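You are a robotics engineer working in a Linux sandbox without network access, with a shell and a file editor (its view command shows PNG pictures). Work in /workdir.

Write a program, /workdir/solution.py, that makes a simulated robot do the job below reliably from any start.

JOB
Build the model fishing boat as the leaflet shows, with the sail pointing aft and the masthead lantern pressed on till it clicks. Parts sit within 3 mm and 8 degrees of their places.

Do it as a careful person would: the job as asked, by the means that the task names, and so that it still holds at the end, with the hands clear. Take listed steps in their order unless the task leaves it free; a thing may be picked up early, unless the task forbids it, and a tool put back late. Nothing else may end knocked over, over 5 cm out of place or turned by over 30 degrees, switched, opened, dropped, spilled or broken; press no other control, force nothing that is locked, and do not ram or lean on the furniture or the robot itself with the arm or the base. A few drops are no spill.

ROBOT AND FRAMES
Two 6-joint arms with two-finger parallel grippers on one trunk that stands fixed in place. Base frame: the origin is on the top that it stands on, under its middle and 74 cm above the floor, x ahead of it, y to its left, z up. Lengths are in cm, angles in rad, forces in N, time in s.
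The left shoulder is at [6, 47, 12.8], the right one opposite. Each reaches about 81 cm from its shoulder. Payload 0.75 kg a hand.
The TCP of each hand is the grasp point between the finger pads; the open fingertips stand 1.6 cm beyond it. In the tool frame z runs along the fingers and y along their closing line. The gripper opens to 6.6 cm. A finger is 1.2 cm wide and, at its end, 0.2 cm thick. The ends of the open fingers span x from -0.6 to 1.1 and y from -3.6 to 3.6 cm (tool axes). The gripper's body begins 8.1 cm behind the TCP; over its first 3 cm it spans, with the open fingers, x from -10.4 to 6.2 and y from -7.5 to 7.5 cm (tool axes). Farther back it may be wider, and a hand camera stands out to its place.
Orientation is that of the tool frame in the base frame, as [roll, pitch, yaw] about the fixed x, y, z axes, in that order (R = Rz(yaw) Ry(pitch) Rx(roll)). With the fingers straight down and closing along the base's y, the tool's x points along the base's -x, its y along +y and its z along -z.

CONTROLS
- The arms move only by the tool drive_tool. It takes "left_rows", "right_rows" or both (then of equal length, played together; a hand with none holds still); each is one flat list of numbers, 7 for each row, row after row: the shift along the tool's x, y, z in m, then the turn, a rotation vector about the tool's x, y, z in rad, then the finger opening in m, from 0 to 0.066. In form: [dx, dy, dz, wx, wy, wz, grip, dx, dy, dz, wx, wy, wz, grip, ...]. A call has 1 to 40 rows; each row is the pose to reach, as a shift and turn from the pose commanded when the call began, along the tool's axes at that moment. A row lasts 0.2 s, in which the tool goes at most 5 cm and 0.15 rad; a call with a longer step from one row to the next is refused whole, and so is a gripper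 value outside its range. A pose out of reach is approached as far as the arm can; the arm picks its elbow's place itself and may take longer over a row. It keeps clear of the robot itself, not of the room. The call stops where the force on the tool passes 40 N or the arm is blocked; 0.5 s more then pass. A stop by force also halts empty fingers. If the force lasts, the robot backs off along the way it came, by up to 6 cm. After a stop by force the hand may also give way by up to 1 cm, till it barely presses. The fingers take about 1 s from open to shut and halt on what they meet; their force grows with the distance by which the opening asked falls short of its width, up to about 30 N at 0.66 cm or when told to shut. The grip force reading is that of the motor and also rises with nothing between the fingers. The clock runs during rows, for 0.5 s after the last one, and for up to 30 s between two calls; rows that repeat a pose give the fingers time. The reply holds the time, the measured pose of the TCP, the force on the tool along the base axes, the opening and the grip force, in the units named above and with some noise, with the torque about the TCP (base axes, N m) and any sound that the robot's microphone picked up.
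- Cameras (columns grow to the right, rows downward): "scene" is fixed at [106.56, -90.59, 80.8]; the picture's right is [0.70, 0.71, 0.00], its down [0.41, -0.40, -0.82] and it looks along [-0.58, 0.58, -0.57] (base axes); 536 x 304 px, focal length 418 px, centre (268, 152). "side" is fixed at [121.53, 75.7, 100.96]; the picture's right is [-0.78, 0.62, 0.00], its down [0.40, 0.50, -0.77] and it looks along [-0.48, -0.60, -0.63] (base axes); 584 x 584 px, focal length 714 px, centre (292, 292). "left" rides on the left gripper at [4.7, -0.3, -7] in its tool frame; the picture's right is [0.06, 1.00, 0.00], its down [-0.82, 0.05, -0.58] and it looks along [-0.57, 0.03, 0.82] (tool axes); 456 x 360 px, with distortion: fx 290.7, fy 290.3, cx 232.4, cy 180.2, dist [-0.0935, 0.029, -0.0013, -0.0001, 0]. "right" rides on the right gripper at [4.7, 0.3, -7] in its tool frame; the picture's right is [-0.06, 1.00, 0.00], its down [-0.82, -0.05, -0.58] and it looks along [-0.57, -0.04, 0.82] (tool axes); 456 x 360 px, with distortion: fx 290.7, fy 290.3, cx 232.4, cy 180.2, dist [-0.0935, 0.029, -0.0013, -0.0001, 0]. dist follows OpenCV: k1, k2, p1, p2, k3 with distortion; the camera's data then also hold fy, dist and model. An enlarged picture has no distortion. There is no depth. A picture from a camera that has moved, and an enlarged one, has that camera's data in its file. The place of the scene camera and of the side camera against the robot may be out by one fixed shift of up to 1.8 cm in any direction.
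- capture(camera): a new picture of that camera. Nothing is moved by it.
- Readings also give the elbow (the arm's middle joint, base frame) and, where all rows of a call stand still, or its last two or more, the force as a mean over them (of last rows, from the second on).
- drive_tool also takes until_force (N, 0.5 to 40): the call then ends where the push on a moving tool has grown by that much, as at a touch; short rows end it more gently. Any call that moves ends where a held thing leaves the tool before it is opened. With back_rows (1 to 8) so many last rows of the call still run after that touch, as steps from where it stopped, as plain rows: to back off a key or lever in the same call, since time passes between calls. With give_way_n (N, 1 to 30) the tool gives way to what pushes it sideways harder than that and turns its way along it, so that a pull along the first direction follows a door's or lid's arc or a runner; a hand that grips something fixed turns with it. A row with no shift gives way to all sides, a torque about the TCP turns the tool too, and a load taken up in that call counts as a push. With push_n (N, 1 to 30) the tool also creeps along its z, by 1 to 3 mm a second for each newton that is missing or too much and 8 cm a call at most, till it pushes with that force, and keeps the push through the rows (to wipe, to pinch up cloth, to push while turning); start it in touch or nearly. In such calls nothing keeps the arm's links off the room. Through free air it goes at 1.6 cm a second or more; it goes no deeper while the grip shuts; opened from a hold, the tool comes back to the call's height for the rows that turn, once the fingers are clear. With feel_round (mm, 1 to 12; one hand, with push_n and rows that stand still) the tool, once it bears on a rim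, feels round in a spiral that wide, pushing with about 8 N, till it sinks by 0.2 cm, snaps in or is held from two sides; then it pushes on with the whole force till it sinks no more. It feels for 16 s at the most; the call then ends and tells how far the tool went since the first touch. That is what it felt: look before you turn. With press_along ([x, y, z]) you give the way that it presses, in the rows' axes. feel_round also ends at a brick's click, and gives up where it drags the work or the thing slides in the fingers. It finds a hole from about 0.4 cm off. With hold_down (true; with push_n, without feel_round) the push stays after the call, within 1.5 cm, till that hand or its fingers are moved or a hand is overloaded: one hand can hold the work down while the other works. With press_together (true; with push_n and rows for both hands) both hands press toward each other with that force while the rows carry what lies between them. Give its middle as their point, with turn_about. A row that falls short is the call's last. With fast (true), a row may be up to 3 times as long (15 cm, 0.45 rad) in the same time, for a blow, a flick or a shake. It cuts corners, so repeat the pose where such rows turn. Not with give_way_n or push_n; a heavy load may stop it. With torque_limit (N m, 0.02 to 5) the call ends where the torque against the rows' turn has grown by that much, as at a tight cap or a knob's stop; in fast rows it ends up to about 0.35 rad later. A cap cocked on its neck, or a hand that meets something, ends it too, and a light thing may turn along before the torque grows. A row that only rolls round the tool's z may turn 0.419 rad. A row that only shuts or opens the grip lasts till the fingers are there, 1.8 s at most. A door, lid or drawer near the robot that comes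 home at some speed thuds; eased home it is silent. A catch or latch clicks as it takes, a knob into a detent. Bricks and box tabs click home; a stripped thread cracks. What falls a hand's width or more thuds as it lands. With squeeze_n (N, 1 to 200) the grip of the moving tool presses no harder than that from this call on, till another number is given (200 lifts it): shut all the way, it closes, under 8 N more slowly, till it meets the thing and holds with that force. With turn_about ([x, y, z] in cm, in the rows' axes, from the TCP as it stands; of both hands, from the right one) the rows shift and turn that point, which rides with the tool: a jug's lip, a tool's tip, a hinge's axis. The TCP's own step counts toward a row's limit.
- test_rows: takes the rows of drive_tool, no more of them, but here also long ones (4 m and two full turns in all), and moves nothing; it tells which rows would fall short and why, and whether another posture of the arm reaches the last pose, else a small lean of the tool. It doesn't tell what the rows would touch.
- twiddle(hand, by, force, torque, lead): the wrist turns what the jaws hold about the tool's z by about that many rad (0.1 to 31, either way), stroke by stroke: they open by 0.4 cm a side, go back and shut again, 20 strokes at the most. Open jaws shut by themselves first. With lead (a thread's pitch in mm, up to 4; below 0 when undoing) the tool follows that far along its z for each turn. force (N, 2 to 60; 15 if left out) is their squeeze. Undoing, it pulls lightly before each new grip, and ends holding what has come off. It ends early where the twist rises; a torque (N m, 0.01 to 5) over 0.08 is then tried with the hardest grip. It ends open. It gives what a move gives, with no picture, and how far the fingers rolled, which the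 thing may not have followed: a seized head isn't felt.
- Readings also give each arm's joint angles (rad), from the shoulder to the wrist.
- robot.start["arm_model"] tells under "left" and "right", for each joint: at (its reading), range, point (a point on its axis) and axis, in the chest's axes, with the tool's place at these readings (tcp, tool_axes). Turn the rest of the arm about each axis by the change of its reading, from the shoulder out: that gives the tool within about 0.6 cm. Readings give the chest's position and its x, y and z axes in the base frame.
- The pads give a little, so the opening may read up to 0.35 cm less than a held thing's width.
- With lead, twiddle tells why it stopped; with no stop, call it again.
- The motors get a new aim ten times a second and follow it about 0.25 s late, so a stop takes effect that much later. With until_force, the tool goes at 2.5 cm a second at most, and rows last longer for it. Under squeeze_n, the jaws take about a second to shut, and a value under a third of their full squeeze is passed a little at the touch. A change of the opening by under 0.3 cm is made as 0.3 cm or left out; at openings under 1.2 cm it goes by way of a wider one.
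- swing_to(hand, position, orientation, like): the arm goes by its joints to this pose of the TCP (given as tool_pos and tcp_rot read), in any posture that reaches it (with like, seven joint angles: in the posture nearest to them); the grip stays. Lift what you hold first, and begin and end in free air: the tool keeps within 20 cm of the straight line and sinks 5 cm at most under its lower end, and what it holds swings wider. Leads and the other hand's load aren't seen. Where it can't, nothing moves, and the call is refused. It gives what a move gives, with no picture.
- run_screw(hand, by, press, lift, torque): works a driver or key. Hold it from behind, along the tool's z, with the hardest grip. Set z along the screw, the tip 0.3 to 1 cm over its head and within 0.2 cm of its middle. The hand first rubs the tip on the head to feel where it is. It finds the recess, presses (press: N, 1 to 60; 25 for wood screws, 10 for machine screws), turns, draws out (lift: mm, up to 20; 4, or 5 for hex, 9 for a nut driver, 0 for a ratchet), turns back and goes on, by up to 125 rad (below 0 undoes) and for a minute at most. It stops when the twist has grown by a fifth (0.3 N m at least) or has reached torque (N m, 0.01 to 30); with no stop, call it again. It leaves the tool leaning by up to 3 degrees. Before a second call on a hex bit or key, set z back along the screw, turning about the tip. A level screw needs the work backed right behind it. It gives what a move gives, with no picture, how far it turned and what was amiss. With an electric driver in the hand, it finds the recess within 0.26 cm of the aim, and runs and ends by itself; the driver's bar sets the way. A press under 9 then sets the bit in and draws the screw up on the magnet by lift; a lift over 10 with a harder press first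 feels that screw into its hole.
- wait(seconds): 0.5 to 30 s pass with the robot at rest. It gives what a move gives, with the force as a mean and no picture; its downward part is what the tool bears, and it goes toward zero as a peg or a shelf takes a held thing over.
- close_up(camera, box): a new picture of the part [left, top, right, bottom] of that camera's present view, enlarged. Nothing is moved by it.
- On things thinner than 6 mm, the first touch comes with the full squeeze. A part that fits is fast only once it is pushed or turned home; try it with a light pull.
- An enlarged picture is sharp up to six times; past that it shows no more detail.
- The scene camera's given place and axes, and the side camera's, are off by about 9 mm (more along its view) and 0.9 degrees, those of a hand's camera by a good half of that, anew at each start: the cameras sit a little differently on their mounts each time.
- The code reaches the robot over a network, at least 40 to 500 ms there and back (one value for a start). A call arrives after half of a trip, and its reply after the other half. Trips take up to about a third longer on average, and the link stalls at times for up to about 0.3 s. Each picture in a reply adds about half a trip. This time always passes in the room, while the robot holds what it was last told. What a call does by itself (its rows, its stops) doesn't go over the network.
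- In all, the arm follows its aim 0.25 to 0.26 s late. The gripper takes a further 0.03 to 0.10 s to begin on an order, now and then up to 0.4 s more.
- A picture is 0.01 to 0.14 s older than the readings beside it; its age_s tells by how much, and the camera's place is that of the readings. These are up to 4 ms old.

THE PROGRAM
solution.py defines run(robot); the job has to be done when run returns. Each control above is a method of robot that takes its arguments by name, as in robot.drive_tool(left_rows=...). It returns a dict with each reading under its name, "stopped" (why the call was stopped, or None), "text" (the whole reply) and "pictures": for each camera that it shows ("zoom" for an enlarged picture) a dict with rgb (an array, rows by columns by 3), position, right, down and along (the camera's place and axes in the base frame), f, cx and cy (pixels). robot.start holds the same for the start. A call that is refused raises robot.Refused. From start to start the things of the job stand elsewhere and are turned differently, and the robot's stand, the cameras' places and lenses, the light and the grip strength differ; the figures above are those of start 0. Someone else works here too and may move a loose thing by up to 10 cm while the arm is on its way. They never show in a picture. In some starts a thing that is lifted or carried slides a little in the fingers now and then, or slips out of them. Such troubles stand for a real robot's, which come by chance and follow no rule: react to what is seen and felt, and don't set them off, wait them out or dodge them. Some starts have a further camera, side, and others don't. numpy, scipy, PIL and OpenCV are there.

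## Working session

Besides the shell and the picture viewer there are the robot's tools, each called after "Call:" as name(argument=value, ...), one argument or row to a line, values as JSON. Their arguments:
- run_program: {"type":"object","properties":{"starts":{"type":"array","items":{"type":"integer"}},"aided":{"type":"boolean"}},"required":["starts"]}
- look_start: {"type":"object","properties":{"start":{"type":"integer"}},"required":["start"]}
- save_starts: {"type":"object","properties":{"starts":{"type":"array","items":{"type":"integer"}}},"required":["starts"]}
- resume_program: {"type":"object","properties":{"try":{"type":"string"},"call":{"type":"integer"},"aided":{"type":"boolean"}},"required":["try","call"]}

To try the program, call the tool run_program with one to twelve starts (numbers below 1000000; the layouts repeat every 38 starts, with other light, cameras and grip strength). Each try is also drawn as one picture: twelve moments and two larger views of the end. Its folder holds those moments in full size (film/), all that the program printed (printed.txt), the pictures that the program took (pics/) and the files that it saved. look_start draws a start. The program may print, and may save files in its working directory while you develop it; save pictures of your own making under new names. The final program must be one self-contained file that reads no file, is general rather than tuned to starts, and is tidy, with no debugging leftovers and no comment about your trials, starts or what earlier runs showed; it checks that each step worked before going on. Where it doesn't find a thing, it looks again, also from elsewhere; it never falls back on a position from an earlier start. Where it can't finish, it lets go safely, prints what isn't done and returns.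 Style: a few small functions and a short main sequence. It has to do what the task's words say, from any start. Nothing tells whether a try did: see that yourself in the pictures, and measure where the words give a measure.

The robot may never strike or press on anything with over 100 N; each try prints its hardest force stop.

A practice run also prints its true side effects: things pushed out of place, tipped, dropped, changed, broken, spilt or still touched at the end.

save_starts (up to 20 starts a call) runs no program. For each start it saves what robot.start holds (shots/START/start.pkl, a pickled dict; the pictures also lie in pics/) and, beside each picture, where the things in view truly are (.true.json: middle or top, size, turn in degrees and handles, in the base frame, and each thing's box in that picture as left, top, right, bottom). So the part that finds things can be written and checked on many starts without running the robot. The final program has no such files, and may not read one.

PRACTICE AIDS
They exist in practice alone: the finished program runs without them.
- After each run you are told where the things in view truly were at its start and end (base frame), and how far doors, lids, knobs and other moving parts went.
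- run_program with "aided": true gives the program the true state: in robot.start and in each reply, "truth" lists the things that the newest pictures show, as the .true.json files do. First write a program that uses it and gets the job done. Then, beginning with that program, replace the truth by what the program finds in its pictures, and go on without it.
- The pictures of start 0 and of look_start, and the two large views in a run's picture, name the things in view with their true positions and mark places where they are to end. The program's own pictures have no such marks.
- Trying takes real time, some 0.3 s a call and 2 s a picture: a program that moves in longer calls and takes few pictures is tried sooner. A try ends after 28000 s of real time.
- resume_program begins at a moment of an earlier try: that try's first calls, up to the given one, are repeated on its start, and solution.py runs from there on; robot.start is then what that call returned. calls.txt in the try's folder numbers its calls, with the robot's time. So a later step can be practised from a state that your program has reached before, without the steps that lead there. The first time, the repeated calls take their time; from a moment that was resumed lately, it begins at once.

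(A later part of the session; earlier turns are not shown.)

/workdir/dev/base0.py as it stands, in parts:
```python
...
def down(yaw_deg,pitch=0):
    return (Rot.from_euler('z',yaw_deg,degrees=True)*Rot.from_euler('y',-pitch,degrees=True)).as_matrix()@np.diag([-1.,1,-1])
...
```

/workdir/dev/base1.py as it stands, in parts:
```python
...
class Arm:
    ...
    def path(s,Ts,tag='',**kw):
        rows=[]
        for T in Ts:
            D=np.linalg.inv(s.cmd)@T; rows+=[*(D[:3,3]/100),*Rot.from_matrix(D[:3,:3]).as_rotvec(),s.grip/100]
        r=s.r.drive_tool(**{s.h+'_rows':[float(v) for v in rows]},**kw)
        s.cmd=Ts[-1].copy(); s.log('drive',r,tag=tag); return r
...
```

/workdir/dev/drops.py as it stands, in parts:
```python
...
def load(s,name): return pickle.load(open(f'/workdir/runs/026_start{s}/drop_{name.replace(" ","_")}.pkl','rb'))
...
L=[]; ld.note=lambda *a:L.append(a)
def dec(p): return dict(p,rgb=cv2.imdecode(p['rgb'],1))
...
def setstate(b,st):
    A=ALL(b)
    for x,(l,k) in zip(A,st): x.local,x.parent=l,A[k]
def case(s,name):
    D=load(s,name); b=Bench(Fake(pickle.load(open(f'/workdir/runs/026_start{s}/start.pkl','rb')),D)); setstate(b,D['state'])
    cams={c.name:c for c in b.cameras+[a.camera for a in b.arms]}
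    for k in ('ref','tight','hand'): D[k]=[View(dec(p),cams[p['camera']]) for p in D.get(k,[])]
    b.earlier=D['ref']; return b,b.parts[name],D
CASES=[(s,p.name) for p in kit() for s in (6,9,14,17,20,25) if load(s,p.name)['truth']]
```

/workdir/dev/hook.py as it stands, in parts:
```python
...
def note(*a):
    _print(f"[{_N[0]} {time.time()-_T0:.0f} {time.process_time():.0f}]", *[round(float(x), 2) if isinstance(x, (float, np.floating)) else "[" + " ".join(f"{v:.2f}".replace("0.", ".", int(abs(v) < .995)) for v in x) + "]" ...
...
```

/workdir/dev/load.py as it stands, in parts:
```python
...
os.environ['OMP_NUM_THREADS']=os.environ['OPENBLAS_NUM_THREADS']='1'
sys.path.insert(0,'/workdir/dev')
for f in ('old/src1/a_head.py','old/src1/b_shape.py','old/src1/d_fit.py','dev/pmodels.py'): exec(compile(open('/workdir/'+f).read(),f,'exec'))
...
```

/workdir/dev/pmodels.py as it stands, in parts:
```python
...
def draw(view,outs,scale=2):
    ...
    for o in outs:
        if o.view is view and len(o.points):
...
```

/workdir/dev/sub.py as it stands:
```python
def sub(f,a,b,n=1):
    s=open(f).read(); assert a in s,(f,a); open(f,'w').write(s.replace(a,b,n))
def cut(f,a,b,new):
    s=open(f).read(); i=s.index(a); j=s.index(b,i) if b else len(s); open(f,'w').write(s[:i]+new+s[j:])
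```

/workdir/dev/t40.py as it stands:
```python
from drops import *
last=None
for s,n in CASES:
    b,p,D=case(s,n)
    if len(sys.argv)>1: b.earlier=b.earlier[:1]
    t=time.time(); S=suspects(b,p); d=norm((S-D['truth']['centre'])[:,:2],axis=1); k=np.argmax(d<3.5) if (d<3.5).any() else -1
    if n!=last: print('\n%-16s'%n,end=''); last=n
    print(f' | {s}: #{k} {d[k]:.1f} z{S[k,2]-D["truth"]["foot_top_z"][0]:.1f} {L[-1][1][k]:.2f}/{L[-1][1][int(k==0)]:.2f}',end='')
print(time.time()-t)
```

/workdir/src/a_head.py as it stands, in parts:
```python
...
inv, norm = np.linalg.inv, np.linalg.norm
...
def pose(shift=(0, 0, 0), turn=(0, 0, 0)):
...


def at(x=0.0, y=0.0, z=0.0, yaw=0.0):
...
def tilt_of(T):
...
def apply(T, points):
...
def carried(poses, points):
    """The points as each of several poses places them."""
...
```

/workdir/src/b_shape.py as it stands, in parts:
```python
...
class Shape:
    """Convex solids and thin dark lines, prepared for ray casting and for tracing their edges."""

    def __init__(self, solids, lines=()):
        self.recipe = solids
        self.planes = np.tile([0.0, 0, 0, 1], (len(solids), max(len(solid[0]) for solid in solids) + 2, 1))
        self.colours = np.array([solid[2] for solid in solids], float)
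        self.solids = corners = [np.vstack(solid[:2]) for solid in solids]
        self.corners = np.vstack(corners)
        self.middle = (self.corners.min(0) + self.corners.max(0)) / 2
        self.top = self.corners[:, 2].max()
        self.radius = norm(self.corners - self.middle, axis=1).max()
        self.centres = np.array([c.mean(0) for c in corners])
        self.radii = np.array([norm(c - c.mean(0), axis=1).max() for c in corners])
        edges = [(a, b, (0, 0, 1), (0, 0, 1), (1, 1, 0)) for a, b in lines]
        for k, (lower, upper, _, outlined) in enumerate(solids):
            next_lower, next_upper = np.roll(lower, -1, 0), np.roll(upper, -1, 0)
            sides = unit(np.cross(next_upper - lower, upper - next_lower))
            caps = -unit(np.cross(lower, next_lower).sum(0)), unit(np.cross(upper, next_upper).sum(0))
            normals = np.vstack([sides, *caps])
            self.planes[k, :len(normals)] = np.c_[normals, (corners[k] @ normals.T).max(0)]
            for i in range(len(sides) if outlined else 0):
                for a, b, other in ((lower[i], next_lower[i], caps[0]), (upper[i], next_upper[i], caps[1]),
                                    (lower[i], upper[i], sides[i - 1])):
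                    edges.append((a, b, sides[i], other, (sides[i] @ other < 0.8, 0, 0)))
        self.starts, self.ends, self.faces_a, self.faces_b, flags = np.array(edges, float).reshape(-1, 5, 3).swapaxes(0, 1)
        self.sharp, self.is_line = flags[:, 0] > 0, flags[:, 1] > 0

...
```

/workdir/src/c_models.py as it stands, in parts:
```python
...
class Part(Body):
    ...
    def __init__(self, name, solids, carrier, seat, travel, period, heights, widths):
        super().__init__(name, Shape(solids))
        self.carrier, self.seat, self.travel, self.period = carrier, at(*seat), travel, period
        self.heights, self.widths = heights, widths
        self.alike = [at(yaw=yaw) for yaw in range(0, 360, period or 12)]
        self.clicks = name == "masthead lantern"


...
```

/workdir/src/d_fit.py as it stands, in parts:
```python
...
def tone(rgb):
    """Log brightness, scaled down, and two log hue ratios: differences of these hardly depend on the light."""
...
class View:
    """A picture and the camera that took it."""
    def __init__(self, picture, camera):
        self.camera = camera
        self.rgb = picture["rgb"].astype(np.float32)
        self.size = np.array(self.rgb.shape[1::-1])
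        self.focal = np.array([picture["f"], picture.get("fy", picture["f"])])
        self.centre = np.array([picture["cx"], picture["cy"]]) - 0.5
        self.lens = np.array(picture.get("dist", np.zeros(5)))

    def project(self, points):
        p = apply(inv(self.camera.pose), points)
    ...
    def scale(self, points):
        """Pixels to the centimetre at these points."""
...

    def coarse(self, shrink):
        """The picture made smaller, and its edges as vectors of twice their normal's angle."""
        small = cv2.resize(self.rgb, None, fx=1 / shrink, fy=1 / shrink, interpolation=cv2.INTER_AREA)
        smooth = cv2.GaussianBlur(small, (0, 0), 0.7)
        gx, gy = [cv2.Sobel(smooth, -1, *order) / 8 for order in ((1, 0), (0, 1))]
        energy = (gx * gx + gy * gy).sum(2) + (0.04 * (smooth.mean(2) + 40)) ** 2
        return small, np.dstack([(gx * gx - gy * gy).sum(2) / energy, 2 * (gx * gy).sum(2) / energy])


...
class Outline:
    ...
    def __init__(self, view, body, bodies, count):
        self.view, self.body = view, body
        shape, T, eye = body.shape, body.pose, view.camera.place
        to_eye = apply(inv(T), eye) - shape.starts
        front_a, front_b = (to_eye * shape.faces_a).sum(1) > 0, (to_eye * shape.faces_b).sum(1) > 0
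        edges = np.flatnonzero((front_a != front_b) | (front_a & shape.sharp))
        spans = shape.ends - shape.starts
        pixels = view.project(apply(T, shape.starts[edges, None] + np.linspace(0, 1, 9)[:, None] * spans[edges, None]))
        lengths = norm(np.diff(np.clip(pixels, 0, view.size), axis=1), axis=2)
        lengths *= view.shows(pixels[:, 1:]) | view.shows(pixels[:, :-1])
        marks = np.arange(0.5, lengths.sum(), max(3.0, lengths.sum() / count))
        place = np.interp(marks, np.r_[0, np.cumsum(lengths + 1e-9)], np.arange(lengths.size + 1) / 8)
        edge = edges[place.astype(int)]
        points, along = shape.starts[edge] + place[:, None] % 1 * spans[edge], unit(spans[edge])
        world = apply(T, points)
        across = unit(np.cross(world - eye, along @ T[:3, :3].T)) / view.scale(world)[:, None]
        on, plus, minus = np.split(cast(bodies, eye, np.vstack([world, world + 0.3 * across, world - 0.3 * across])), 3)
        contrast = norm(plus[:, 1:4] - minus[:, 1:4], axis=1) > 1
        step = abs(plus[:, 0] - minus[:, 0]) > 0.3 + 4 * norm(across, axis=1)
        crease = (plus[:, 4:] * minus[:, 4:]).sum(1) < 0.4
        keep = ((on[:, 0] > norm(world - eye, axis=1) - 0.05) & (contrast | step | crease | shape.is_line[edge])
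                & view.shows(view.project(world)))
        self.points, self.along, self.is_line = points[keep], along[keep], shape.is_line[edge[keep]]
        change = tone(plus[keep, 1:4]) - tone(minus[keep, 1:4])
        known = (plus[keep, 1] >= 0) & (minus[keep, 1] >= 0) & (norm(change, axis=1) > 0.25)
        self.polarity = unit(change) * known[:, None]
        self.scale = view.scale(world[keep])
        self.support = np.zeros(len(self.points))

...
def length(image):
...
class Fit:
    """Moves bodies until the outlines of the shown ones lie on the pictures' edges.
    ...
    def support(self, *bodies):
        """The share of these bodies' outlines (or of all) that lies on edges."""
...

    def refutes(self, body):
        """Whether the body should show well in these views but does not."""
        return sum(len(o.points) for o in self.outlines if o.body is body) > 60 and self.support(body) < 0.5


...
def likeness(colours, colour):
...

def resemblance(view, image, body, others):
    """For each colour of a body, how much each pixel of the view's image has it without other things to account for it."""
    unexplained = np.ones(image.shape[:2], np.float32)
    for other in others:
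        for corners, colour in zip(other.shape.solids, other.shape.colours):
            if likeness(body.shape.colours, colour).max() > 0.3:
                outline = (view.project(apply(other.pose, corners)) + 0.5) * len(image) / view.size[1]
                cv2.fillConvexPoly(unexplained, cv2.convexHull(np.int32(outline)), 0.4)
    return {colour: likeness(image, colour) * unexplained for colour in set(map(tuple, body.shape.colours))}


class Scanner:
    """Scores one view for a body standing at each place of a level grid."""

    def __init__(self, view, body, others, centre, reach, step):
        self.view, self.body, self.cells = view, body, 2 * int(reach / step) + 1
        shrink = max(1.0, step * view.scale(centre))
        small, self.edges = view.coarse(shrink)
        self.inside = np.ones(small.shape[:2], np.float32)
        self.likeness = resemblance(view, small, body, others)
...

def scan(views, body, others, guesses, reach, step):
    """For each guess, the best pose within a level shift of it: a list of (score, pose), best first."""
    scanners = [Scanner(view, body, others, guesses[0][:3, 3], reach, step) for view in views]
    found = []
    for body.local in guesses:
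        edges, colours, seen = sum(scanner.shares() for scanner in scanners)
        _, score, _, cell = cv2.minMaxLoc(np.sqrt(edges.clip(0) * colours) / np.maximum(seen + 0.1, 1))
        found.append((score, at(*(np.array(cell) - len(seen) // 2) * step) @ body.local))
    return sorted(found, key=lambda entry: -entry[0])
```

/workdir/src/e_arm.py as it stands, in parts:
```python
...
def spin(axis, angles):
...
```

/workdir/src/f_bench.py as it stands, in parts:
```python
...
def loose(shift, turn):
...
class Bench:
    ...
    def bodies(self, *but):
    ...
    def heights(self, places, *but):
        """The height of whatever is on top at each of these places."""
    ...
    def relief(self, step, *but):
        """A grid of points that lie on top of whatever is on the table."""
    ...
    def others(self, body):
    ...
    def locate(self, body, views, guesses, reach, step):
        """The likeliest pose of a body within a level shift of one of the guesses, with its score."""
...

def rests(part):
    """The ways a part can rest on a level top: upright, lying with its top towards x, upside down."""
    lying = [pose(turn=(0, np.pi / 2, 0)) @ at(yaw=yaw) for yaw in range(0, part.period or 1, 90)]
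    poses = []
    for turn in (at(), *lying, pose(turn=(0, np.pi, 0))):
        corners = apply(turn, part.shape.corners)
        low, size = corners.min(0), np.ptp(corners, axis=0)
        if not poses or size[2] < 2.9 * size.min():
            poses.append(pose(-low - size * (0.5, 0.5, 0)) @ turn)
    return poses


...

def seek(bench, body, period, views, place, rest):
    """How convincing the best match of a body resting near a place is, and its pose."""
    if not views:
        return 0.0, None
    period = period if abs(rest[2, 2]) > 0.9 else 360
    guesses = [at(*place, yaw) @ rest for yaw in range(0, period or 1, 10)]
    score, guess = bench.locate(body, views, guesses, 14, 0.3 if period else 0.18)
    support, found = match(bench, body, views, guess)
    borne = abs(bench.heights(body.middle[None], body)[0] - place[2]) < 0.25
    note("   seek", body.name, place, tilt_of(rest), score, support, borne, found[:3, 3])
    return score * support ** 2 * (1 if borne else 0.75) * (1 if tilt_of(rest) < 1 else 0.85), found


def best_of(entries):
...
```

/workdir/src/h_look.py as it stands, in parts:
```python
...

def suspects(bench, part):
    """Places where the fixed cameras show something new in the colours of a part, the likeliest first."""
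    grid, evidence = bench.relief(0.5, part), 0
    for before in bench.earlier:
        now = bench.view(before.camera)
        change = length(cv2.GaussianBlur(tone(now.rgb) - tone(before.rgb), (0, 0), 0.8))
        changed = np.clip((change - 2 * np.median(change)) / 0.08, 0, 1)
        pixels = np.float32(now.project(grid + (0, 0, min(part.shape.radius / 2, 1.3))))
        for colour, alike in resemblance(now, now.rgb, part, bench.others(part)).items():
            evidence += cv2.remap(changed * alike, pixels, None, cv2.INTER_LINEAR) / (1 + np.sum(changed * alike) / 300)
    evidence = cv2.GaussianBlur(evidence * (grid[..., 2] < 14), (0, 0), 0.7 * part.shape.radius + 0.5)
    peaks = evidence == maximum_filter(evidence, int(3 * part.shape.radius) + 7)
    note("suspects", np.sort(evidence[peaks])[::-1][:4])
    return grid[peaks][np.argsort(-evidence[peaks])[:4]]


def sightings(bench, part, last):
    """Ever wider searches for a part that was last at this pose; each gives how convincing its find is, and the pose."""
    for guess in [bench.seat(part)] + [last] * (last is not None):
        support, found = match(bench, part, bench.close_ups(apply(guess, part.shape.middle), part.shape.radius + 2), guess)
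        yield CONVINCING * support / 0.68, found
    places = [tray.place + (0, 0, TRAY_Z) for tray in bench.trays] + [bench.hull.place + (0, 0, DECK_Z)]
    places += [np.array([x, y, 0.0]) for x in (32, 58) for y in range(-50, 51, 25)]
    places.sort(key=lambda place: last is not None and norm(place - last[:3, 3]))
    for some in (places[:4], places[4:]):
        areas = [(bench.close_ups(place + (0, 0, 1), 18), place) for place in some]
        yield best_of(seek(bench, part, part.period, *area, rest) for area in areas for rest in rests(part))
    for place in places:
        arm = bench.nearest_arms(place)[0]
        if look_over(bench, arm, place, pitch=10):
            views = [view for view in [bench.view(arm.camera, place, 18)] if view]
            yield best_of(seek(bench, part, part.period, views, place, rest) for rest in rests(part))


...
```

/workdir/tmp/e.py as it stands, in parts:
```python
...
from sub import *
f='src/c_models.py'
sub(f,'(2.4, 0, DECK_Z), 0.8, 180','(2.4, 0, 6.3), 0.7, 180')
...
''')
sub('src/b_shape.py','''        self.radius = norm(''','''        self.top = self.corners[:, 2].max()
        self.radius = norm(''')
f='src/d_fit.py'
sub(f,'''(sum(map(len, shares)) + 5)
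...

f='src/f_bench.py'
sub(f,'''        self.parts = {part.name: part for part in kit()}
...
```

```bash
cd /workdir && python - <<'E'
import sys; sys.path.insert(0,'/workdir/dev')
from sub import *
sub('dev/drops.py','''    for k in ('ref','tight','hand')''','''    names=list(b.parts); i=names.index(name)
    if i: D['ref']=load(s,names[i-1])['whole']
    D['true']=np.array(D['truth']['centre'])+(b.hull.place-D['all']['model boat hull']['centre'])*(1,1,0)
    for k in ('ref','tight','hand')''')
sub('dev/t40.py',"D['truth']['centre']","D['true']")
E
python dev/t40.py; python dev/t40.py one
```

```text
cabin            | 6: #0 1.3 z-0.0 0.24/0.01 | 9: #-1 94.1 z-0.5 0.01/0.41 | 14: #0 1.2 z-0.0 0.23/0.01 | 17: #0 1.7 z-0.0 0.24/0.01 | 20: #0 1.2 z-0.0 0.14/0.01 | 25: #0 0.4 z-0.0 0.15/0.02
wheelhouse       | 6: #0 1.4 z-0.0 0.39/0.02 | 9: #0 0.3 z-0.0 0.35/0.02 | 14: #-1 6.7 z-0.0 0.01/0.03 | 17: #-1 45.9 z-0.5 0.01/0.02 | 20: #0 1.1 z-0.0 0.36/0.03 | 25: #0 1.9 z-0.0 0.19/0.04
roof             | 6: #0 1.2 z-0.0 0.15/0.01 | 9: #0 0.7 z1.0 0.53/0.02 | 14: #0 1.9 z-0.0 0.40/0.03 | 17: #0 0.2 z-0.0 0.36/0.00 | 20: #0 1.4 z-0.0 0.10/0.01 | 25: #0 1.3 z-0.0 0.46/0.02
red lantern      | 6: #0 0.5 z-0.0 0.43/0.20 | 9: #0 0.1 z0.2 0.68/0.31 | 14: #0 0.3 z0.2 0.46/0.11 | 17: #0 0.7 z-0.0 0.34/0.14 | 20: #0 0.3 z-0.0 0.30/0.17 | 25: #1 0.4 z-0.0 0.28/0.31
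green lantern    | 6: #0 0.4 z-0.0 0.56/0.06 | 9: #0 0.6 z0.2 0.26/0.07 | 14: #0 0.3 z0.2 0.41/0.08 | 17: #0 0.3 z0.3 0.19/0.02 | 20: #0 0.2 z-0.0 0.44/0.06 | 25: #0 0.4 z0.2 0.21/0.06
lifebuoy         | 6: #0 1.1 z-0.0 0.28/0.05 | 14: #0 0.6 z-0.0 0.24/0.03 | 17: #0 0.7 z0.3 0.31/0.02 | 20: #0 0.4 z-0.0 0.19/0.09 | 25: #0 0.7 z-0.0 0.24/0.07
funnel           | 6: #0 0.9 z0.5 0.53/0.05 | 14: #0 1.2 z0.4 0.46/0.04 | 17: #0 0.5 z0.4 0.47/0.01 | 20: #0 1.6 z0.2 0.33/0.03 | 25: #0 0.2 z-0.0 0.63/0.04
sail             | 6: #0 0.6 z3.3 0.17/0.03 | 14: #-1 40.1 z-1.0 0.02/0.16 | 17: #-1 99.1 z-0.3 0.01/0.17 | 20: #0 0.7 z0.7 0.25/0.08 | 25: #0 1.2 z3.4 0.13/0.03
hatch cover      | 6: #0 1.9 z-0.0 0.26/0.09 | 14: #0 1.8 z-0.0 0.19/0.11 | 17: #0 0.9 z0.1 0.30/0.14 | 20: #0 2.1 z-0.0 0.23/0.01 | 25: #0 1.3 z-0.0 0.24/0.11
capstan          | 6: #0 0.7 z-0.0 0.08/0.04 | 14: #0 0.4 z-0.0 0.12/0.03 | 17: #0 0.2 z0.4 0.15/0.03 | 20: #0 0.0 z-0.0 0.15/0.03 | 25: #0 0.2 z0.5 0.13/0.03
foremast         | 6: #0 1.7 z0.3 0.10/0.09 | 14: #1 2.1 z0.3 0.07/0.07 | 17: #-1 17.2 z6.2 0.01/0.07 | 20: #-1 29.9 z0.1 0.00/0.05
barrel           | 6: #1 0.4 z-0.0 0.40/0.51 | 14: #0 0.1 z-0.0 0.55/0.53 | 17: #0 0.3 z-0.7 0.47/0.46 | 20: #0 0.7 z-0.0 0.50/0.50
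masthead lantern | 6: #0 0.4 z-0.0 0.50/0.22 | 14: #0 0.3 z-0.7 0.32/0.25 | 17: #0 0.3 z0.3 0.31/0.17 | 20: #0 0.3 z-0.0 0.44/0.180.10498595237731934

cabin            | 6: #0 0.8 z-0.0 0.16/0.01 | 9: #-1 94.1 z-0.5 0.01/0.37 | 14: #0 1.9 z-0.0 0.16/0.01 | 17: #0 1.6 z-0.0 0.14/0.01 | 20: #-1 19.7 z-3.3 0.00/0.12 | 25: #0 0.3 z-0.0 0.09/0.02
wheelhouse       | 6: #0 2.2 z-0.0 0.22/0.02 | 9: #0 0.5 z-0.0 0.28/0.02 | 14: #-1 91.8 z-0.5 0.02/0.02 | 17: #-1 88.1 z-0.5 0.00/0.01 | 20: #0 2.8 z-0.0 0.25/0.16 | 25: #0 0.8 z-0.0 0.10/0.10
roof             | 6: #0 0.9 z-0.0 0.05/0.01 | 9: #0 0.6 z1.0 0.41/0.02 | 14: #-1 96.5 z-0.0 0.01/0.13 | 17: #0 2.4 z-0.0 0.13/0.01 | 20: #0 1.9 z-0.0 0.02/0.01 | 25: #0 1.3 z-0.0 0.24/0.01
red lantern      | 6: #0 0.5 z-0.0 0.17/0.08 | 9: #0 0.1 z0.2 0.44/0.29 | 14: #0 0.8 z0.2 0.27/0.08 | 17: #0 0.4 z-0.0 0.15/0.09 | 20: #0 0.7 z-0.0 0.13/0.07 | 25: #0 0.9 z-0.0 0.19/0.08
green lantern    | 6: #0 0.4 z-0.0 0.23/0.04 | 9: #0 0.6 z0.2 0.23/0.04 | 14: #0 0.3 z0.2 0.11/0.08 | 17: #1 0.3 z0.3 0.02/0.02 | 20: #0 0.2 z-0.0 0.21/0.03 | 25: #1 0.4 z0.2 0.05/0.06
lifebuoy         | 6: #0 1.0 z-0.0 0.15/0.04 | 14: #0 1.1 z-0.0 0.15/0.03 | 17: #0 0.6 z0.3 0.15/0.02 | 20: #0 1.4 z-0.0 0.10/0.07 | 25: #0 1.1 z-0.0 0.12/0.02
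funnel           | 6: #0 0.4 z0.5 0.25/0.03 | 14: #0 0.4 z0.4 0.19/0.02 | 17: #0 1.6 z0.4 0.23/0.01 | 20: #0 1.4 z0.2 0.07/0.03 | 25: #0 0.2 z-0.0 0.35/0.02
sail             | 6: #0 1.1 z3.3 0.08/0.03 | 14: #-1 44.4 z-1.0 0.01/0.16 | 17: #-1 30.2 z2.9 0.00/0.16 | 20: #0 1.6 z0.7 0.15/0.08 | 25: #0 0.7 z3.4 0.06/0.05
hatch cover      | 6: #0 2.4 z-0.0 0.19/0.06 | 14: #0 1.8 z-0.0 0.12/0.06 | 17: #0 0.9 z0.1 0.18/0.07 | 20: #0 2.6 z-0.0 0.16/0.01 | 25: #0 1.5 z-0.0 0.18/0.07
capstan          | 6: #-1 47.9 z-0.0 0.02/0.04 | 14: #0 0.1 z-0.0 0.05/0.02 | 17: #0 0.2 z0.4 0.08/0.02 | 20: #0 0.0 z-0.0 0.09/0.03 | 25: #0 0.6 z0.5 0.08/0.02
foremast         | 6: #0 2.1 z0.3 0.07/0.07 | 14: #2 2.4 z0.3 0.05/0.06 | 17: #-1 15.5 z6.2 0.00/0.06 | 20: #-1 29.4 z0.1 0.00/0.03
barrel           | 6: #1 0.9 z-0.0 0.26/0.38 | 14: #1 0.7 z-0.0 0.36/0.41 | 17: #0 1.4 z-0.7 0.34/0.32 | 20: #1 1.1 z-0.0 0.34/0.37
masthead lantern | 6: #0 0.4 z-0.0 0.26/0.17 | 14: #0 1.4 z-0.7 0.26/0.19 | 17: #0 0.7 z0.3 0.21/0.15 | 20: #0 0.3 z-0.0 0.28/0.150.07275557518005371
```

```bash
cd /workdir && python - <<'E'
import sys; sys.path.insert(0,'/workdir/dev')
from sub import *
f='src/f_bench.py'
cut(f,'def rests(part)','def seek(','''def grounded(part, turn):
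    """The pose of a part that is turned like this and rests on the origin."""
    corners = apply(turn, part.shape.corners)
    return pose(-corners.min(0) - np.ptp(corners, axis=0) * (0.5, 0.5, 0)) @ turn


def rests(part):
    """The ways a part can rest on a level top: upright, lying with its top towards x, upside down."""
    turns = [spin("y", np.pi / 2) @ at(yaw=yaw) for yaw in range(0, part.period or 1, 90)] + [spin("y", np.pi)]
    sizes = np.ptp(carried(np.array(turns), part.shape.corners), axis=1)
    return [grounded(part, turn) for turn in [at()] + [turn for turn, size in zip(turns, sizes) if size[2] < 2.9 * size.min()]]


def match(bench, body, views, guess, slack=(0.5, 0.5, 0.05, 0.03, 0.03, 0.2), spread=0.3):
    """Fits a body to the views from a guess. Returns the share of its outline that is seen, and its pose."""
    body.local = guess
    return Fit(views, [body], bench.bodies(body) + [body], {body: slack}, spread).support(), body.local


def tumble(bench, part, views, place):
    """How convincing the best match of a part near a place is, in whatever way it lies or leans, and its pose."""
    dice, middle, step = np.random.default_rng(0), pose(part.shape.middle), np.clip(part.shape.radius / 10, 0.18, 0.35)
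    floors = set(np.percentile(bench.heights(place + dice.normal(size=(40, 3)) * (2, 2, 0), part), (10, 50, 85), method="nearest").round(1))
    turns = [at(yaw=yaw) @ rest for rest in rests(part) for yaw in range(0, 360 if tilt_of(rest) % 180 else part.period or 1, 12)]
    turns += [grounded(part, pose(turn=turn)) for turn in Rotation.random(100 + part.period, dice).as_rotvec()]
    found = scan(views, part, bench.others(part), [at(*place[:2], floor) @ turn for floor in floors for turn in turns], part.shape.radius + 2, step)
    for spread in (1, 0.6, 0.3):
        leaders = distinct(part, [guess for _, guess in found], 8)
        shaken = [at(z=0.5 * spread * dice.normal()) @ guess @ middle @ pose(turn=0.2 * spread * dice.normal(size=3)) @ inv(middle) for guess in leaders * 14]
        found = scan(views, part, bench.others(part), leaders + shaken, 1.2, step)
    fits = [match(bench, part, views, guess, loose(0.4, 0.2), 0.35) for guess in distinct(part, [guess for _, guess in found], 6)]
    merits = [(bench.locate(part, views, [guess], 0, step)[0] * support ** 2 * (1 - tilt_of(guess) / 1500), guess) for support, guess in fits]
    note("   tumble", part.name, place, np.array([m for m, _ in merits]), np.array([s for s, _ in fits]), np.array([tilt_of(g) for _, g in fits]))
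    return best_of(merits)


def distinct(part, poses, count):
    """The first few of these poses of a part that are not much alike."""
    kept = []
    for T in poses:
        if len(kept) < count and all(norm((T @ part.alike - other)[:, :3] / (1, 1, 1, 4), axis=(1, 2)).min() > 0.6 for other in kept):
            kept.append(T)
    return kept


''')
E
cat > dev/t41.py <<'E'
from drops import *
mode=sys.argv[1]; part=int(sys.argv[2]); cases=[(int(a.split(':')[0]),a.split(':')[1]) for a in sys.argv[3:]] or CASES[part::2]
ims=[]
for s,n in cases:
    b,p,D=case(s,n); views=D['tight']
    if mode=='one': views=[v for v in views if v.camera.name=='scene']
    if mode!='fixed' and D['hand']:
        setstate(b,D['state2']); views=views+D['hand'][-1:]
    place=D['true']+np.random.default_rng(s).normal(size=3); place[2]=D['truth']['foot_top_z'][0]; place[2]=b.heights(place[None])[0]
    t=time.time(); m,T=tumble(b,p,views,place); p.local=T; k=L[-1][3].argmax()
    c=apply(T,p.shape.corners); err=p.middle-D['true']; dt=tilt_of(T)-D['truth']['tilt']
    print(f'{s:2d} {n:16s} m {m:.2f} s {L[-1][4][k]:.2f} err {norm(err[:2]):.1f} {err[2]:.1f} tilt {tilt_of(T):.0f}/{D["truth"]["tilt"]} {time.time()-t:.0f}s', 'BAD' if abs(dt)>8 or norm(err)>1.5 else '',flush=True)
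    if sys.argv[3:]:
        f=Fit(views,[p],b.bodies(),{p:loose(0,0)},.03); ims.append(np.vstack([cv2.resize(draw(v,f.outlines,1.5),(330,330),interpolation=cv2.INTER_AREA) for v in (views*3)[:3]]))
if ims: cv2.imwrite('tmp/a.png',np.hstack(ims))
E
(python dev/t41.py fixed 0 > tmp/o0.txt 2>&1 & python dev/t41.py fixed 1 > tmp/o1.txt 2>&1; wait) ; cat tmp/o0.txt tmp/o1.txt | sort -k2,2 -s
```

```text
14 barrel           m 0.43 s 0.80 err 0.3 -0.0 tilt 0/0 5s 
20 barrel           m 0.47 s 0.82 err 0.1 -0.0 tilt 0/0 4s 
 6 barrel           m 0.43 s 0.79 err 0.1 -0.0 tilt 0/0 5s 
17 barrel           m 0.51 s 0.82 err 0.2 -0.0 tilt 0/0 6s 
 6 cabin            m 0.47 s 0.84 err 0.2 -0.1 tilt 7/173 7s BAD
14 cabin            m 0.29 s 0.71 err 0.5 -0.0 tilt 0/0 7s 
20 cabin            m 0.43 s 0.84 err 0.1 -0.0 tilt 0/0 15s 
 9 cabin            m 0.48 s 0.84 err 0.1 -0.1 tilt 7/173 7s BAD
17 cabin            m 0.39 s 0.81 err 0.3 -0.0 tilt 42/42 7s 
25 cabin            m 0.35 s 0.78 err 0.4 -0.1 tilt 38/38 7s 
 6 capstan          m 0.18 s 0.76 err 0.1 -0.0 tilt 179/180 5s 
17 capstan          m 0.35 s 0.78 err 0.3 0.0 tilt 90/90 4s 
25 capstan          m 0.30 s 0.78 err 0.4 0.0 tilt 90/90 4s 
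14 capstan          m 0.34 s 0.75 err 0.4 -0.0 tilt 0/0 4s 
20 capstan          m 0.38 s 0.81 err 0.0 -0.0 tilt 0/0 4s 
14 foremast         m 0.08 s 0.39 err 9.7 4.6 tilt 59/82 5s BAD
20 foremast         m 0.09 s 0.42 err 12.0 0.6 tilt 87/90 4s BAD
 6 foremast         m 0.25 s 0.61 err 9.6 -6.8 tilt 96/90 5s BAD
17 foremast         m 0.10 s 0.45 err 7.2 -5.8 tilt 96/0 5s BAD
14 funnel           m 0.28 s 0.75 err 0.2 0.0 tilt 90/90 4s 
20 funnel           m 0.25 s 0.73 err 0.1 0.0 tilt 90/90 4s 
 6 funnel           m 0.28 s 0.73 err 0.1 0.0 tilt 90/90 4s 
17 funnel           m 0.35 s 0.79 err 0.2 -0.0 tilt 90/90 4s 
25 funnel           m 0.35 s 0.77 err 0.2 -0.0 tilt 0/0 4s 
 6 green lantern    m 0.38 s 0.77 err 0.1 -0.0 tilt 2/0 4s 
14 green lantern    m 0.23 s 0.73 err 0.3 -0.0 tilt 91/90 4s 
20 green lantern    m 0.26 s 0.73 err 0.0 0.0 tilt 0/0 5s 
 9 green lantern    m 0.18 s 0.74 err 0.1 -0.0 tilt 88/89 5s 
17 green lantern    m 0.26 s 0.74 err 0.3 0.0 tilt 91/90 4s 
25 green lantern    m 0.20 s 0.75 err 0.1 -0.0 tilt 91/90 5s 
14 hatch cover      m 0.26 s 0.72 err 0.1 0.1 tilt 1/0 4s 
20 hatch cover      m 0.27 s 0.71 err 0.0 0.1 tilt 0/0 6s 
 6 hatch cover      m 0.25 s 0.72 err 0.1 0.1 tilt 1/0 5s 
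17 hatch cover      m 0.28 s 0.75 err 0.2 0.1 tilt 8/8 5s 
25 hatch cover      m 0.21 s 0.70 err 0.2 -0.0 tilt 158/158 8s 
 6 lifebuoy         m 0.11 s 0.60 err 0.0 -0.0 tilt 0/0 3s 
17 lifebuoy         m 0.12 s 0.54 err 0.2 0.0 tilt 49/48 3s 
25 lifebuoy         m 0.09 s 0.55 err 0.1 0.0 tilt 1/0 4s 
14 lifebuoy         m 0.11 s 0.56 err 0.3 -0.0 tilt 1/0 4s 
20 lifebuoy         m 0.26 s 0.81 err 0.1 0.0 tilt 1/0 4s 
14 masthead lantern m 0.33 s 0.79 err 0.2 -0.1 tilt 0/0 5s 
20 masthead lantern m 0.34 s 0.80 err 0.0 -0.0 tilt 0/0 4s 
 6 masthead lantern m 0.36 s 0.81 err 0.2 -0.1 tilt 1/0 4s 
17 masthead lantern m 0.33 s 0.79 err 0.3 -0.0 tilt 90/90 6s 
 6 red lantern      m 0.36 s 0.80 err 0.1 -0.0 tilt 1/0 4s 
14 red lantern      m 0.22 s 0.78 err 0.1 -0.0 tilt 91/90 4s 
20 red lantern      m 0.34 s 0.80 err 0.1 -0.0 tilt 0/0 4s 
 9 red lantern      m 0.27 s 0.79 err 0.0 -0.0 tilt 91/90 4s 
17 red lantern      m 0.39 s 0.81 err 0.3 0.0 tilt 2/0 4s 
25 red lantern      m 0.37 s 0.81 err 0.4 -0.0 tilt 1/0 4s 
 6 roof             m 0.35 s 0.83 err 0.1 -0.1 tilt 0/0 9s 
14 roof             m 0.29 s 0.79 err 0.5 -0.0 tilt 0/0 11s 
20 roof             m 0.32 s 0.83 err 0.1 -0.1 tilt 0/0 9s 
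 9 roof             m 0.25 s 0.76 err 0.4 -1.1 tilt 161/19 17s BAD
17 roof             m 0.21 s 0.67 err 0.5 -1.1 tilt 164/16 17s BAD
25 roof             m 0.37 s 0.82 err 0.9 -1.1 tilt 153/27 10s BAD
 6 sail             m 0.29 s 0.79 err 0.1 0.1 tilt 115/114 8s 
17 sail             m 0.33 s 0.76 err 0.3 0.0 tilt 2/2 8s 
25 sail             m 0.33 s 0.80 err 0.3 -0.0 tilt 117/117 13s 
14 sail             m 0.35 s 0.78 err 0.3 -0.0 tilt 10/10 8s 
20 sail             m 0.33 s 0.80 err 0.0 -0.1 tilt 85/86 8s 
 6 wheelhouse       m 0.38 s 0.84 err 0.1 -0.1 tilt 19/19 7s 
14 wheelhouse       m 0.32 s 0.77 err 0.4 -0.0 tilt 0/0 7s 
20 wheelhouse       m 0.20 s 0.64 err 0.0 -0.0 tilt 0/0 7s 
 9 wheelhouse       m 0.32 s 0.83 err 0.1 -0.0 tilt 90/90 7s 
17 wheelhouse       m 0.18 s 0.64 err 0.2 -0.0 tilt 0/0 7s 
25 wheelhouse       m 0.33 s 0.80 err 0.4 -0.0 tilt 0/0 6s 
```

```bash
cd /workdir && python dev/t41.py hand 0 9:roof 17:roof 6:foremast 14:foremast 17:foremast 20:foremast
```

```text
 9 roof             m 0.25 s 0.79 err 0.4 -1.1 tilt 161/19 23s BAD
17 roof             m 0.22 s 0.73 err 0.5 -1.1 tilt 164/16 24s BAD
 6 foremast         m 0.13 s 0.51 err 10.4 -6.2 tilt 95/90 7s BAD
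14 foremast         m 0.09 s 0.39 err 10.1 0.7 tilt 112/82 7s BAD
17 foremast         m 0.17 s 0.59 err 11.5 -6.5 tilt 88/0 8s BAD
20 foremast         m 0.33 s 0.83 err 0.1 0.0 tilt 89/90 5s 
```

View /workdir/tmp/a.png

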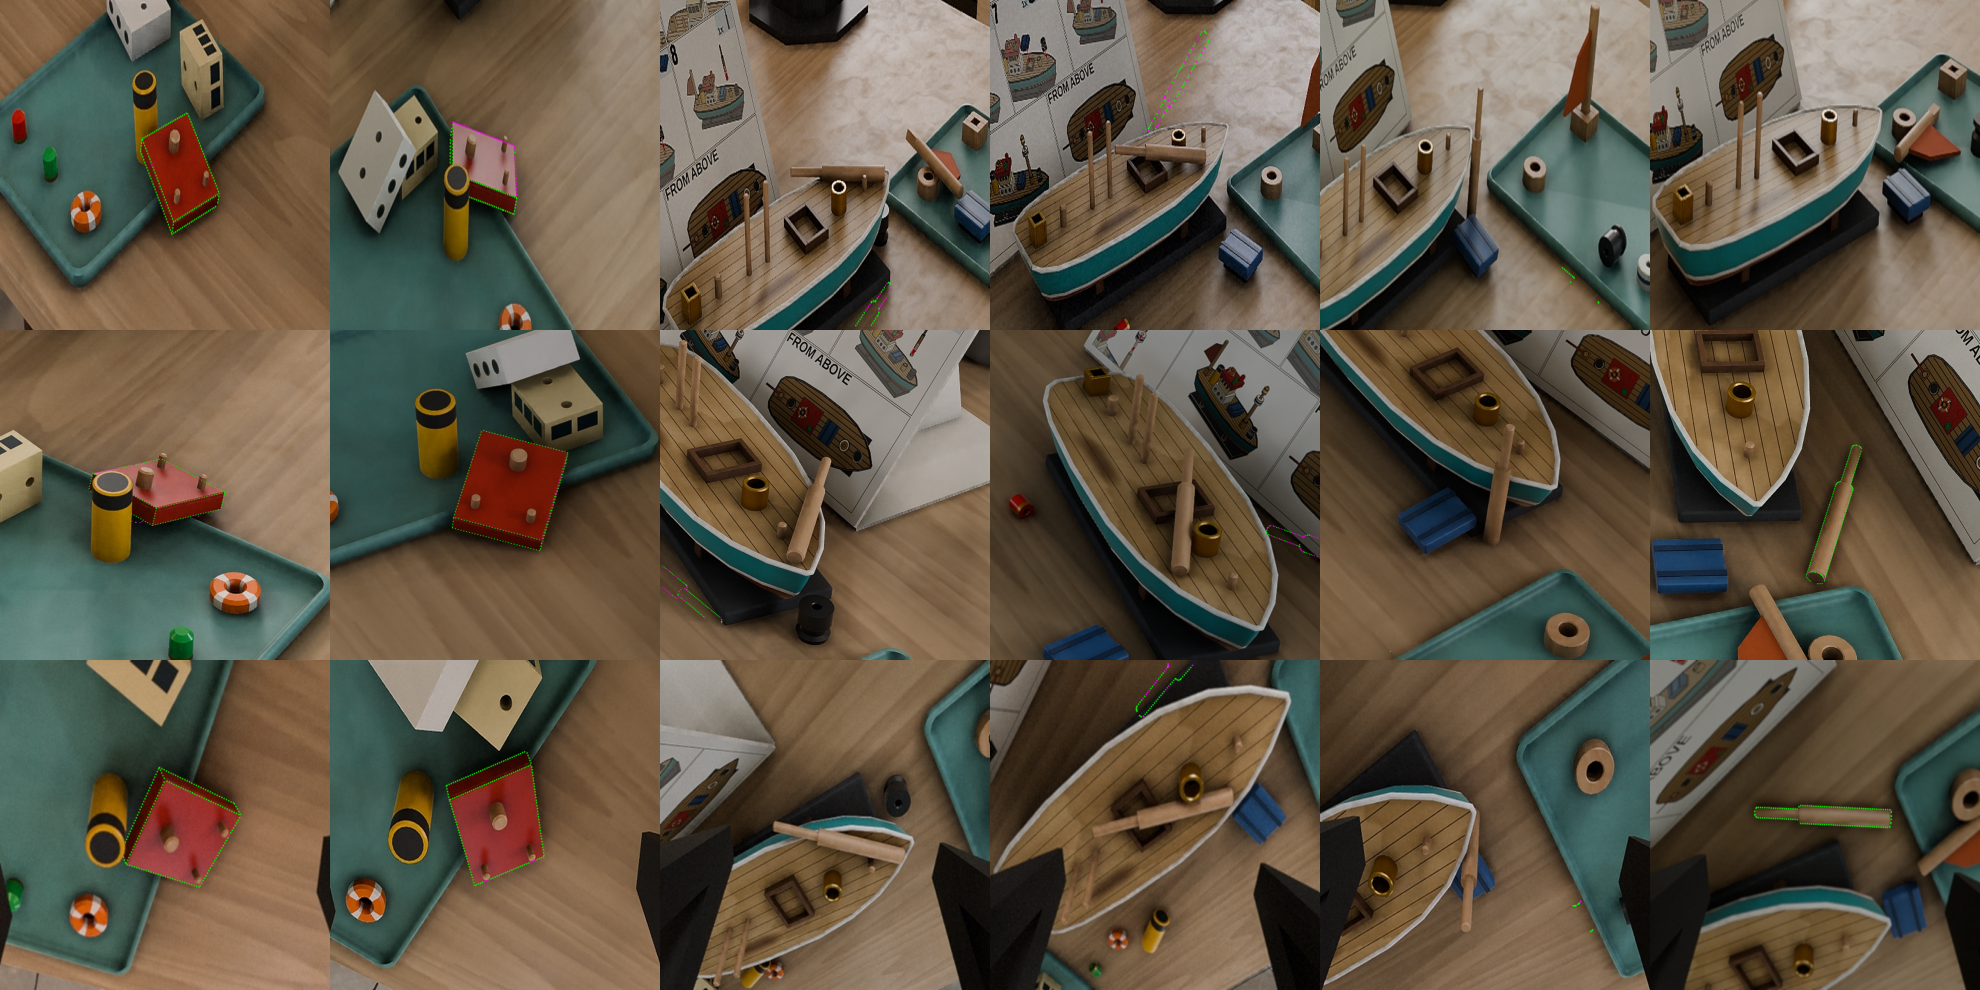

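```bash
cd /workdir && python - <<'E'
import sys; sys.path.insert(0,'/workdir/dev')
from sub import *
f='src/d_fit.py'
sub(f,'''        self.lens = np.array(picture.get("dist", np.zeros(5)))
''','''        self.lens = np.array(picture.get("dist", np.zeros(5)))
        self.changed = None
''')
sub(f,'''    def coarse(self''','''    def compare(self, before, now):
        """Marks how much each pixel has changed between two whole pictures of the same fixed camera, from 0 to 1."""
        change = length(cv2.GaussianBlur(tone(now.rgb) - tone(before.rgb), (0, 0), 0.8))
        pixels = (np.dstack(np.meshgrid(*map(np.arange, self.size))) - self.centre) * now.focal / self.focal + now.centre
        self.changed = cv2.remap(np.clip((change - 2 * np.median(change)) / 0.06, 0, 1), np.float32(pixels), None, cv2.INTER_LINEAR)

    def coarse(self''')
cut(f,'def resemblance','class Scanner','''def resemblance(view, image, body, others):
    """For each colour of a body, how much each pixel of the view's image has it without other things to account for it."""
    unexplained = np.ones(image.shape[:2], np.float32)
    for other in others:
        for corners, colour in zip(other.shape.solids, other.shape.colours):
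            if likeness(body.shape.colours, colour).max() > 0.3:
                outline = (view.project(apply(other.pose, corners)) + 0.5) * len(image) / view.size[1]
                cv2.fillConvexPoly(unexplained, cv2.convexHull(np.int32(outline)), 0.4)
    if view.changed is not None:
        unexplained = (unexplained / 2) ** (1 - cv2.resize(view.changed, image.shape[1::-1])) * unexplained ** 0.3
    return {colour: likeness(image, colour) * unexplained for colour in set(map(tuple, body.shape.colours))}


''')
sub(f,'''        marks = np.arange(0.5, lengths.sum(), max(3.0, lengths.sum() / count))
''','''        self.spacing = max(3.0, lengths.sum() / count)
        marks = np.arange(0.5, lengths.sum(), self.spacing)
''')
sub(f,'''(norm(change, axis=1) > 0.25)''','''(norm(change, axis=1) > 0.25) & (not shape.striped)''')
sub(f,'''    def refutes(self''','''    def evidence(self):
        """The length of outline that lies on edges, less a share of the length that does not."""
        return sum(((outline.support - 0.35) * outline.spacing / outline.scale).sum() for outline in self.outlines)

    def refutes(self''')
sub(f,'def scan(views, body, others, guesses, reach, step):\n    """For each guess, the best pose within a level shift of it: a list of (score, pose), best first."""','def scan(views, body, others, guesses, reach, step, quorum=1):\n    """For each guess, the best pose within a level shift of it that quorum views show: a list of (score, pose), best first."""')
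sub(f,'np.maximum(seen + 0.1, 1)','np.maximum(seen + 0.1, quorum)')
sub('src/b_shape.py','''    def __init__(self, solids, lines=()):
        self.recipe = solids''','''    def __init__(self, solids, lines=(), striped=False):
        self.recipe, self.striped = solids, striped''')
sub('src/c_models.py','super().__init__(name, Shape(solids))','super().__init__(name, Shape(solids, striped=name == "lifebuoy"))')
f='src/f_bench.py'
cut(f,'def match(','def seek(','''def match(bench, body, views, guess, slack=(0.5, 0.5, 0.05, 0.03, 0.03, 0.2), measure=Fit.support):
    """Fits a body to the views from a guess. Returns how well it fits, and its pose."""
    body.local = guess
    return measure(Fit(views, [body], bench.bodies(body) + [body], {body: slack}, 0.3)), body.local


def distinct(part, found, count):
    """The first few poses among these finds that are not much alike."""
    kept = []
    for _, T in found:
        if len(kept) < count and all(norm((T @ part.alike - other)[:, :3] / (1, 1, 1, 4), axis=(1, 2)).min() > 0.6 for other in kept):
            kept.append(T)
    return kept


def tumble(bench, part, views, place):
    """How convincing the best match of a part near a place is, in whatever way it lies or leans, and its pose."""
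    def scanned(guesses, reach):
        return scan(views, part, bench.others(part), guesses, reach, np.clip(part.shape.radius / 10, 0.18, 0.3), len(views))

    dice, middle = np.random.default_rng(0), pose(part.shape.middle)
    floors = np.percentile(bench.heights(place + dice.normal(size=(40, 3)) * (2, 2, 0), part), (10, 50, 85), method="nearest")
    turns = [at(yaw=yaw) @ rest for rest in rests(part) for yaw in range(0, 360 if abs(rest[2, 2]) < 0.5 else part.period or 1, 10)]
    turns += [grounded(part, pose(turn=turn)) for turn in Rotation.random(100 + part.period, dice).as_rotvec()]
    found = scanned([at(*place[:2], floor) @ turn for floor in set(floors.round(1)) for turn in turns], part.shape.radius + 2)
    for spread in (0.2, 0.12, 0.06):
        leaders = distinct(part, found, 8)
        found = scanned(leaders + [at(z=2.5 * spread * dice.normal()) @ leader @ middle @ pose(turn=spread * dice.normal(size=3)) @ inv(middle)
                                   for leader in leaders * 14], 1.2)
    fits = [match(bench, part, views, guess, loose(0.4, 0.2)) for guess in distinct(part, found, 6)]
    note("   tumble", part.name, place, np.array([scanned([g], 0)[0][0] * s * s for s, g in fits]), np.array([s for s, _ in fits]), np.array([tilt_of(g) for _, g in fits]))
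    merit, best = best_of((scanned([guess], 0)[0][0] * support ** 2, guess) for support, guess in fits)
    return merit, right_way_round(bench, part, views, best)


def right_way_round(bench, part, views, guess):
    """Of a pose and its half turns, which have much the same outline, the one that accounts for most. Upright is likelier."""
    centres = pose(part.shape.middle), pose(part.shape.centres[part.shape.radii.argmax()])
    twins = [guess] + [guess @ centre @ pose(turn=np.pi * axis) @ inv(centre) for centre in centres for axis in np.eye(3)]
    fits = [match(bench, part, views, twin, loose(0.2, 0.1), Fit.evidence) for twin in twins]
    return best_of((evidence * (1 - tilt_of(twin) / 3000), twin) for evidence, twin in fits)[1]


''')
cut('src/h_look.py','def suspects(','def sightings(','''def suspects(bench, part, views):
    """Places where these views show something new in the colours of a part, the likeliest first."""
    grid, evidence = bench.relief(0.5, part), 0
    for view in views:
        pixels = np.float32(view.project(grid + (0, 0, min(part.shape.radius / 2, 1.3))))
        for alike in resemblance(view, view.rgb, part, bench.others(part)).values():
            evidence += cv2.remap(view.changed * alike, pixels, None, cv2.INTER_LINEAR) / (300 + np.sum(view.changed * alike))
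    evidence = cv2.GaussianBlur(evidence * (grid[..., 2] < 14), (0, 0), 0.7 * part.shape.radius + 0.5)
    peaks = evidence == maximum_filter(evidence, int(3 * part.shape.radius) + 7)
    note("suspects", 300 * np.sort(evidence[peaks])[::-1][:4])
    return grid[peaks][np.argsort(-evidence[peaks])[:4]]


''')
sub('dev/drops.py',"for k in ('ref','tight','hand'): D[k]=[View(dec(p),cams[p['camera']]) for p in D.get(k,[])]","""D['now']=D['whole']
    for k in ('ref','tight','hand','now'): D[k]=[View(dec(p),cams[p['camera']]) for p in D.get(k,[])]
    for r,n in zip(D['ref'],D['now']):
        for v in D['tight']+[n]:
            if v.camera is r.camera: v.compare(r,n)""")
sub('dev/t40.py',"b.earlier=b.earlier[:1]","D['now']=D['now'][:1]"); sub('dev/t40.py',"suspects(b,p)","suspects(b,p,D['now'])")
E
(python dev/t41.py fixed 0 > tmp/o0.txt 2>&1 & python dev/t41.py fixed 1 > tmp/o1.txt 2>&1; wait) ; cat tmp/o0.txt tmp/o1.txt | sort -k2,2 -s | grep -E "BAD|m 0.[01]|m 0.2[012]|rror|buoy|forem"
```

```text
 6 cabin            m 0.47 s 0.84 err 0.2 -0.1 tilt 7/173 8s BAD
 9 cabin            m 0.46 s 0.84 err 0.1 -0.1 tilt 7/173 8s BAD
14 foremast         m 0.26 s 0.75 err 0.1 -0.1 tilt 81/82 6s 
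20 foremast         m 0.13 s 0.53 err 12.2 1.0 tilt 96/90 4s BAD
 6 foremast         m 0.23 s 0.66 err 0.1 -0.1 tilt 89/90 6s 
17 foremast         m 0.33 s 0.78 err 0.2 0.0 tilt 0/0 6s 
 9 green lantern    m 0.19 s 0.73 err 0.1 -0.0 tilt 88/89 6s 
25 green lantern    m 0.21 s 0.74 err 0.1 -0.0 tilt 92/90 6s 
25 hatch cover      m 0.25 s 0.70 err 0.5 -0.7 tilt 23/158 9s BAD
 6 lifebuoy         m 0.21 s 0.82 err 0.0 -0.0 tilt 0/0 4s 
17 lifebuoy         m 0.27 s 0.81 err 0.2 0.0 tilt 52/48 4s 
25 lifebuoy         m 0.21 s 0.82 err 0.1 0.0 tilt 0/0 4s 
14 lifebuoy         m 0.23 s 0.82 err 0.3 -0.0 tilt 0/0 4s 
20 lifebuoy         m 0.26 s 0.82 err 0.1 0.0 tilt 0/0 5s 
20 wheelhouse       m 0.20 s 0.64 err 0.0 -0.0 tilt 0/0 7s 
17 wheelhouse       m 0.14 s 0.65 err 0.2 -0.0 tilt 0/0 7s 
```

```bash
cd /workdir && (python dev/t41.py one 0 > tmp/o0.txt 2>&1 & python dev/t41.py one 1 > tmp/o1.txt 2>&1; wait) ; cat tmp/o0.txt tmp/o1.txt | sort -k2,2 -s | grep -E "BAD|m 0.[01]|rror|forem"
```

```text
 6 cabin            m 0.51 s 0.85 err 0.2 -0.0 tilt 7/173 8s BAD
 9 cabin            m 0.46 s 0.82 err 0.2 -0.1 tilt 7/173 8s BAD
25 cabin            m 0.44 s 0.78 err 0.4 -0.0 tilt 143/38 7s BAD
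14 foremast         m 0.16 s 0.57 err 6.3 0.0 tilt 96/82 6s BAD
20 foremast         m 0.28 s 0.83 err 0.1 -0.0 tilt 85/90 4s 
 6 foremast         m 0.33 s 0.80 err 0.0 -0.1 tilt 90/90 6s 
17 foremast         m 0.40 s 0.80 err 0.2 -0.2 tilt 1/0 6s 
14 green lantern    m 0.19 s 0.66 err 0.4 -0.1 tilt 92/90 4s 
25 hatch cover      m 0.19 s 0.72 err 0.6 -0.8 tilt 30/158 10s BAD
 6 lifebuoy         m 0.19 s 0.79 err 0.1 -0.0 tilt 0/0 4s 
17 lifebuoy         m 0.17 s 0.76 err 0.3 0.1 tilt 52/48 4s 
17 roof             m 0.14 s 0.70 err 0.2 -0.0 tilt 16/16 19s 
 6 sail             m 0.15 s 0.60 err 0.2 -0.1 tilt 112/114 10s 
 6 wheelhouse       m 0.11 s 0.49 err 0.5 0.4 tilt 20/19 7s 
17 wheelhouse       m 0.02 s 0.26 err 4.4 0.3 tilt 148/0 8s BAD
```

```bash
cd /workdir && python - <<'E'
import sys; sys.path.insert(0,'dev')
from drops import *
ims=[]
for s,n in ((25,'hatch cover'),(6,'capstan'),(17,'masthead lantern')):
    b,p,D=case(s,n); setstate(b,D['state2']); views=D['tight']+D['hand'][-1:]
    import ld; r=ld.right_way_round; ld.right_way_round=lambda b,p,v,g:g
    pl=D['true'].copy(); pl[2]=0; m,T=tumble(b,p,views,pl); p.local=T; print(m,tilt_of(T))
    f=Fit(views,[p],b.bodies(),{p:loose(0,0)},.03); print(f.evidence())
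    row=[]
    for v in views:
        im=draw(v,f.outlines,3); c=np.int32(v.project(p.middle)*3); h=int(3*v.scale(p.middle)*p.shape.radius*1.2); im=np.pad(im,((h,h),(h,h),(0,0)))[c[1]:c[1]+2*h,c[0]:c[0]+2*h]
        row.append(cv2.resize(np.uint8(255*(im/255)**.7),(400,400),interpolation=cv2.INTER_AREA))
    ims.append(np.hstack(row)); print(tilt_of(r(b,p,views,T))); ld.right_way_round=r
cv2.imwrite('tmp/a.png',np.vstack(ims))
E
```

```text
0.22421468782656034 157.02680493544796
39.95936240721708
156.77312169669125
0.28174607426134196 179.55509217220782
19.434480455404877
179.6912570283524
0.26384908361024667 88.7376071124685
12.810061458039092
89.63349280114505
```

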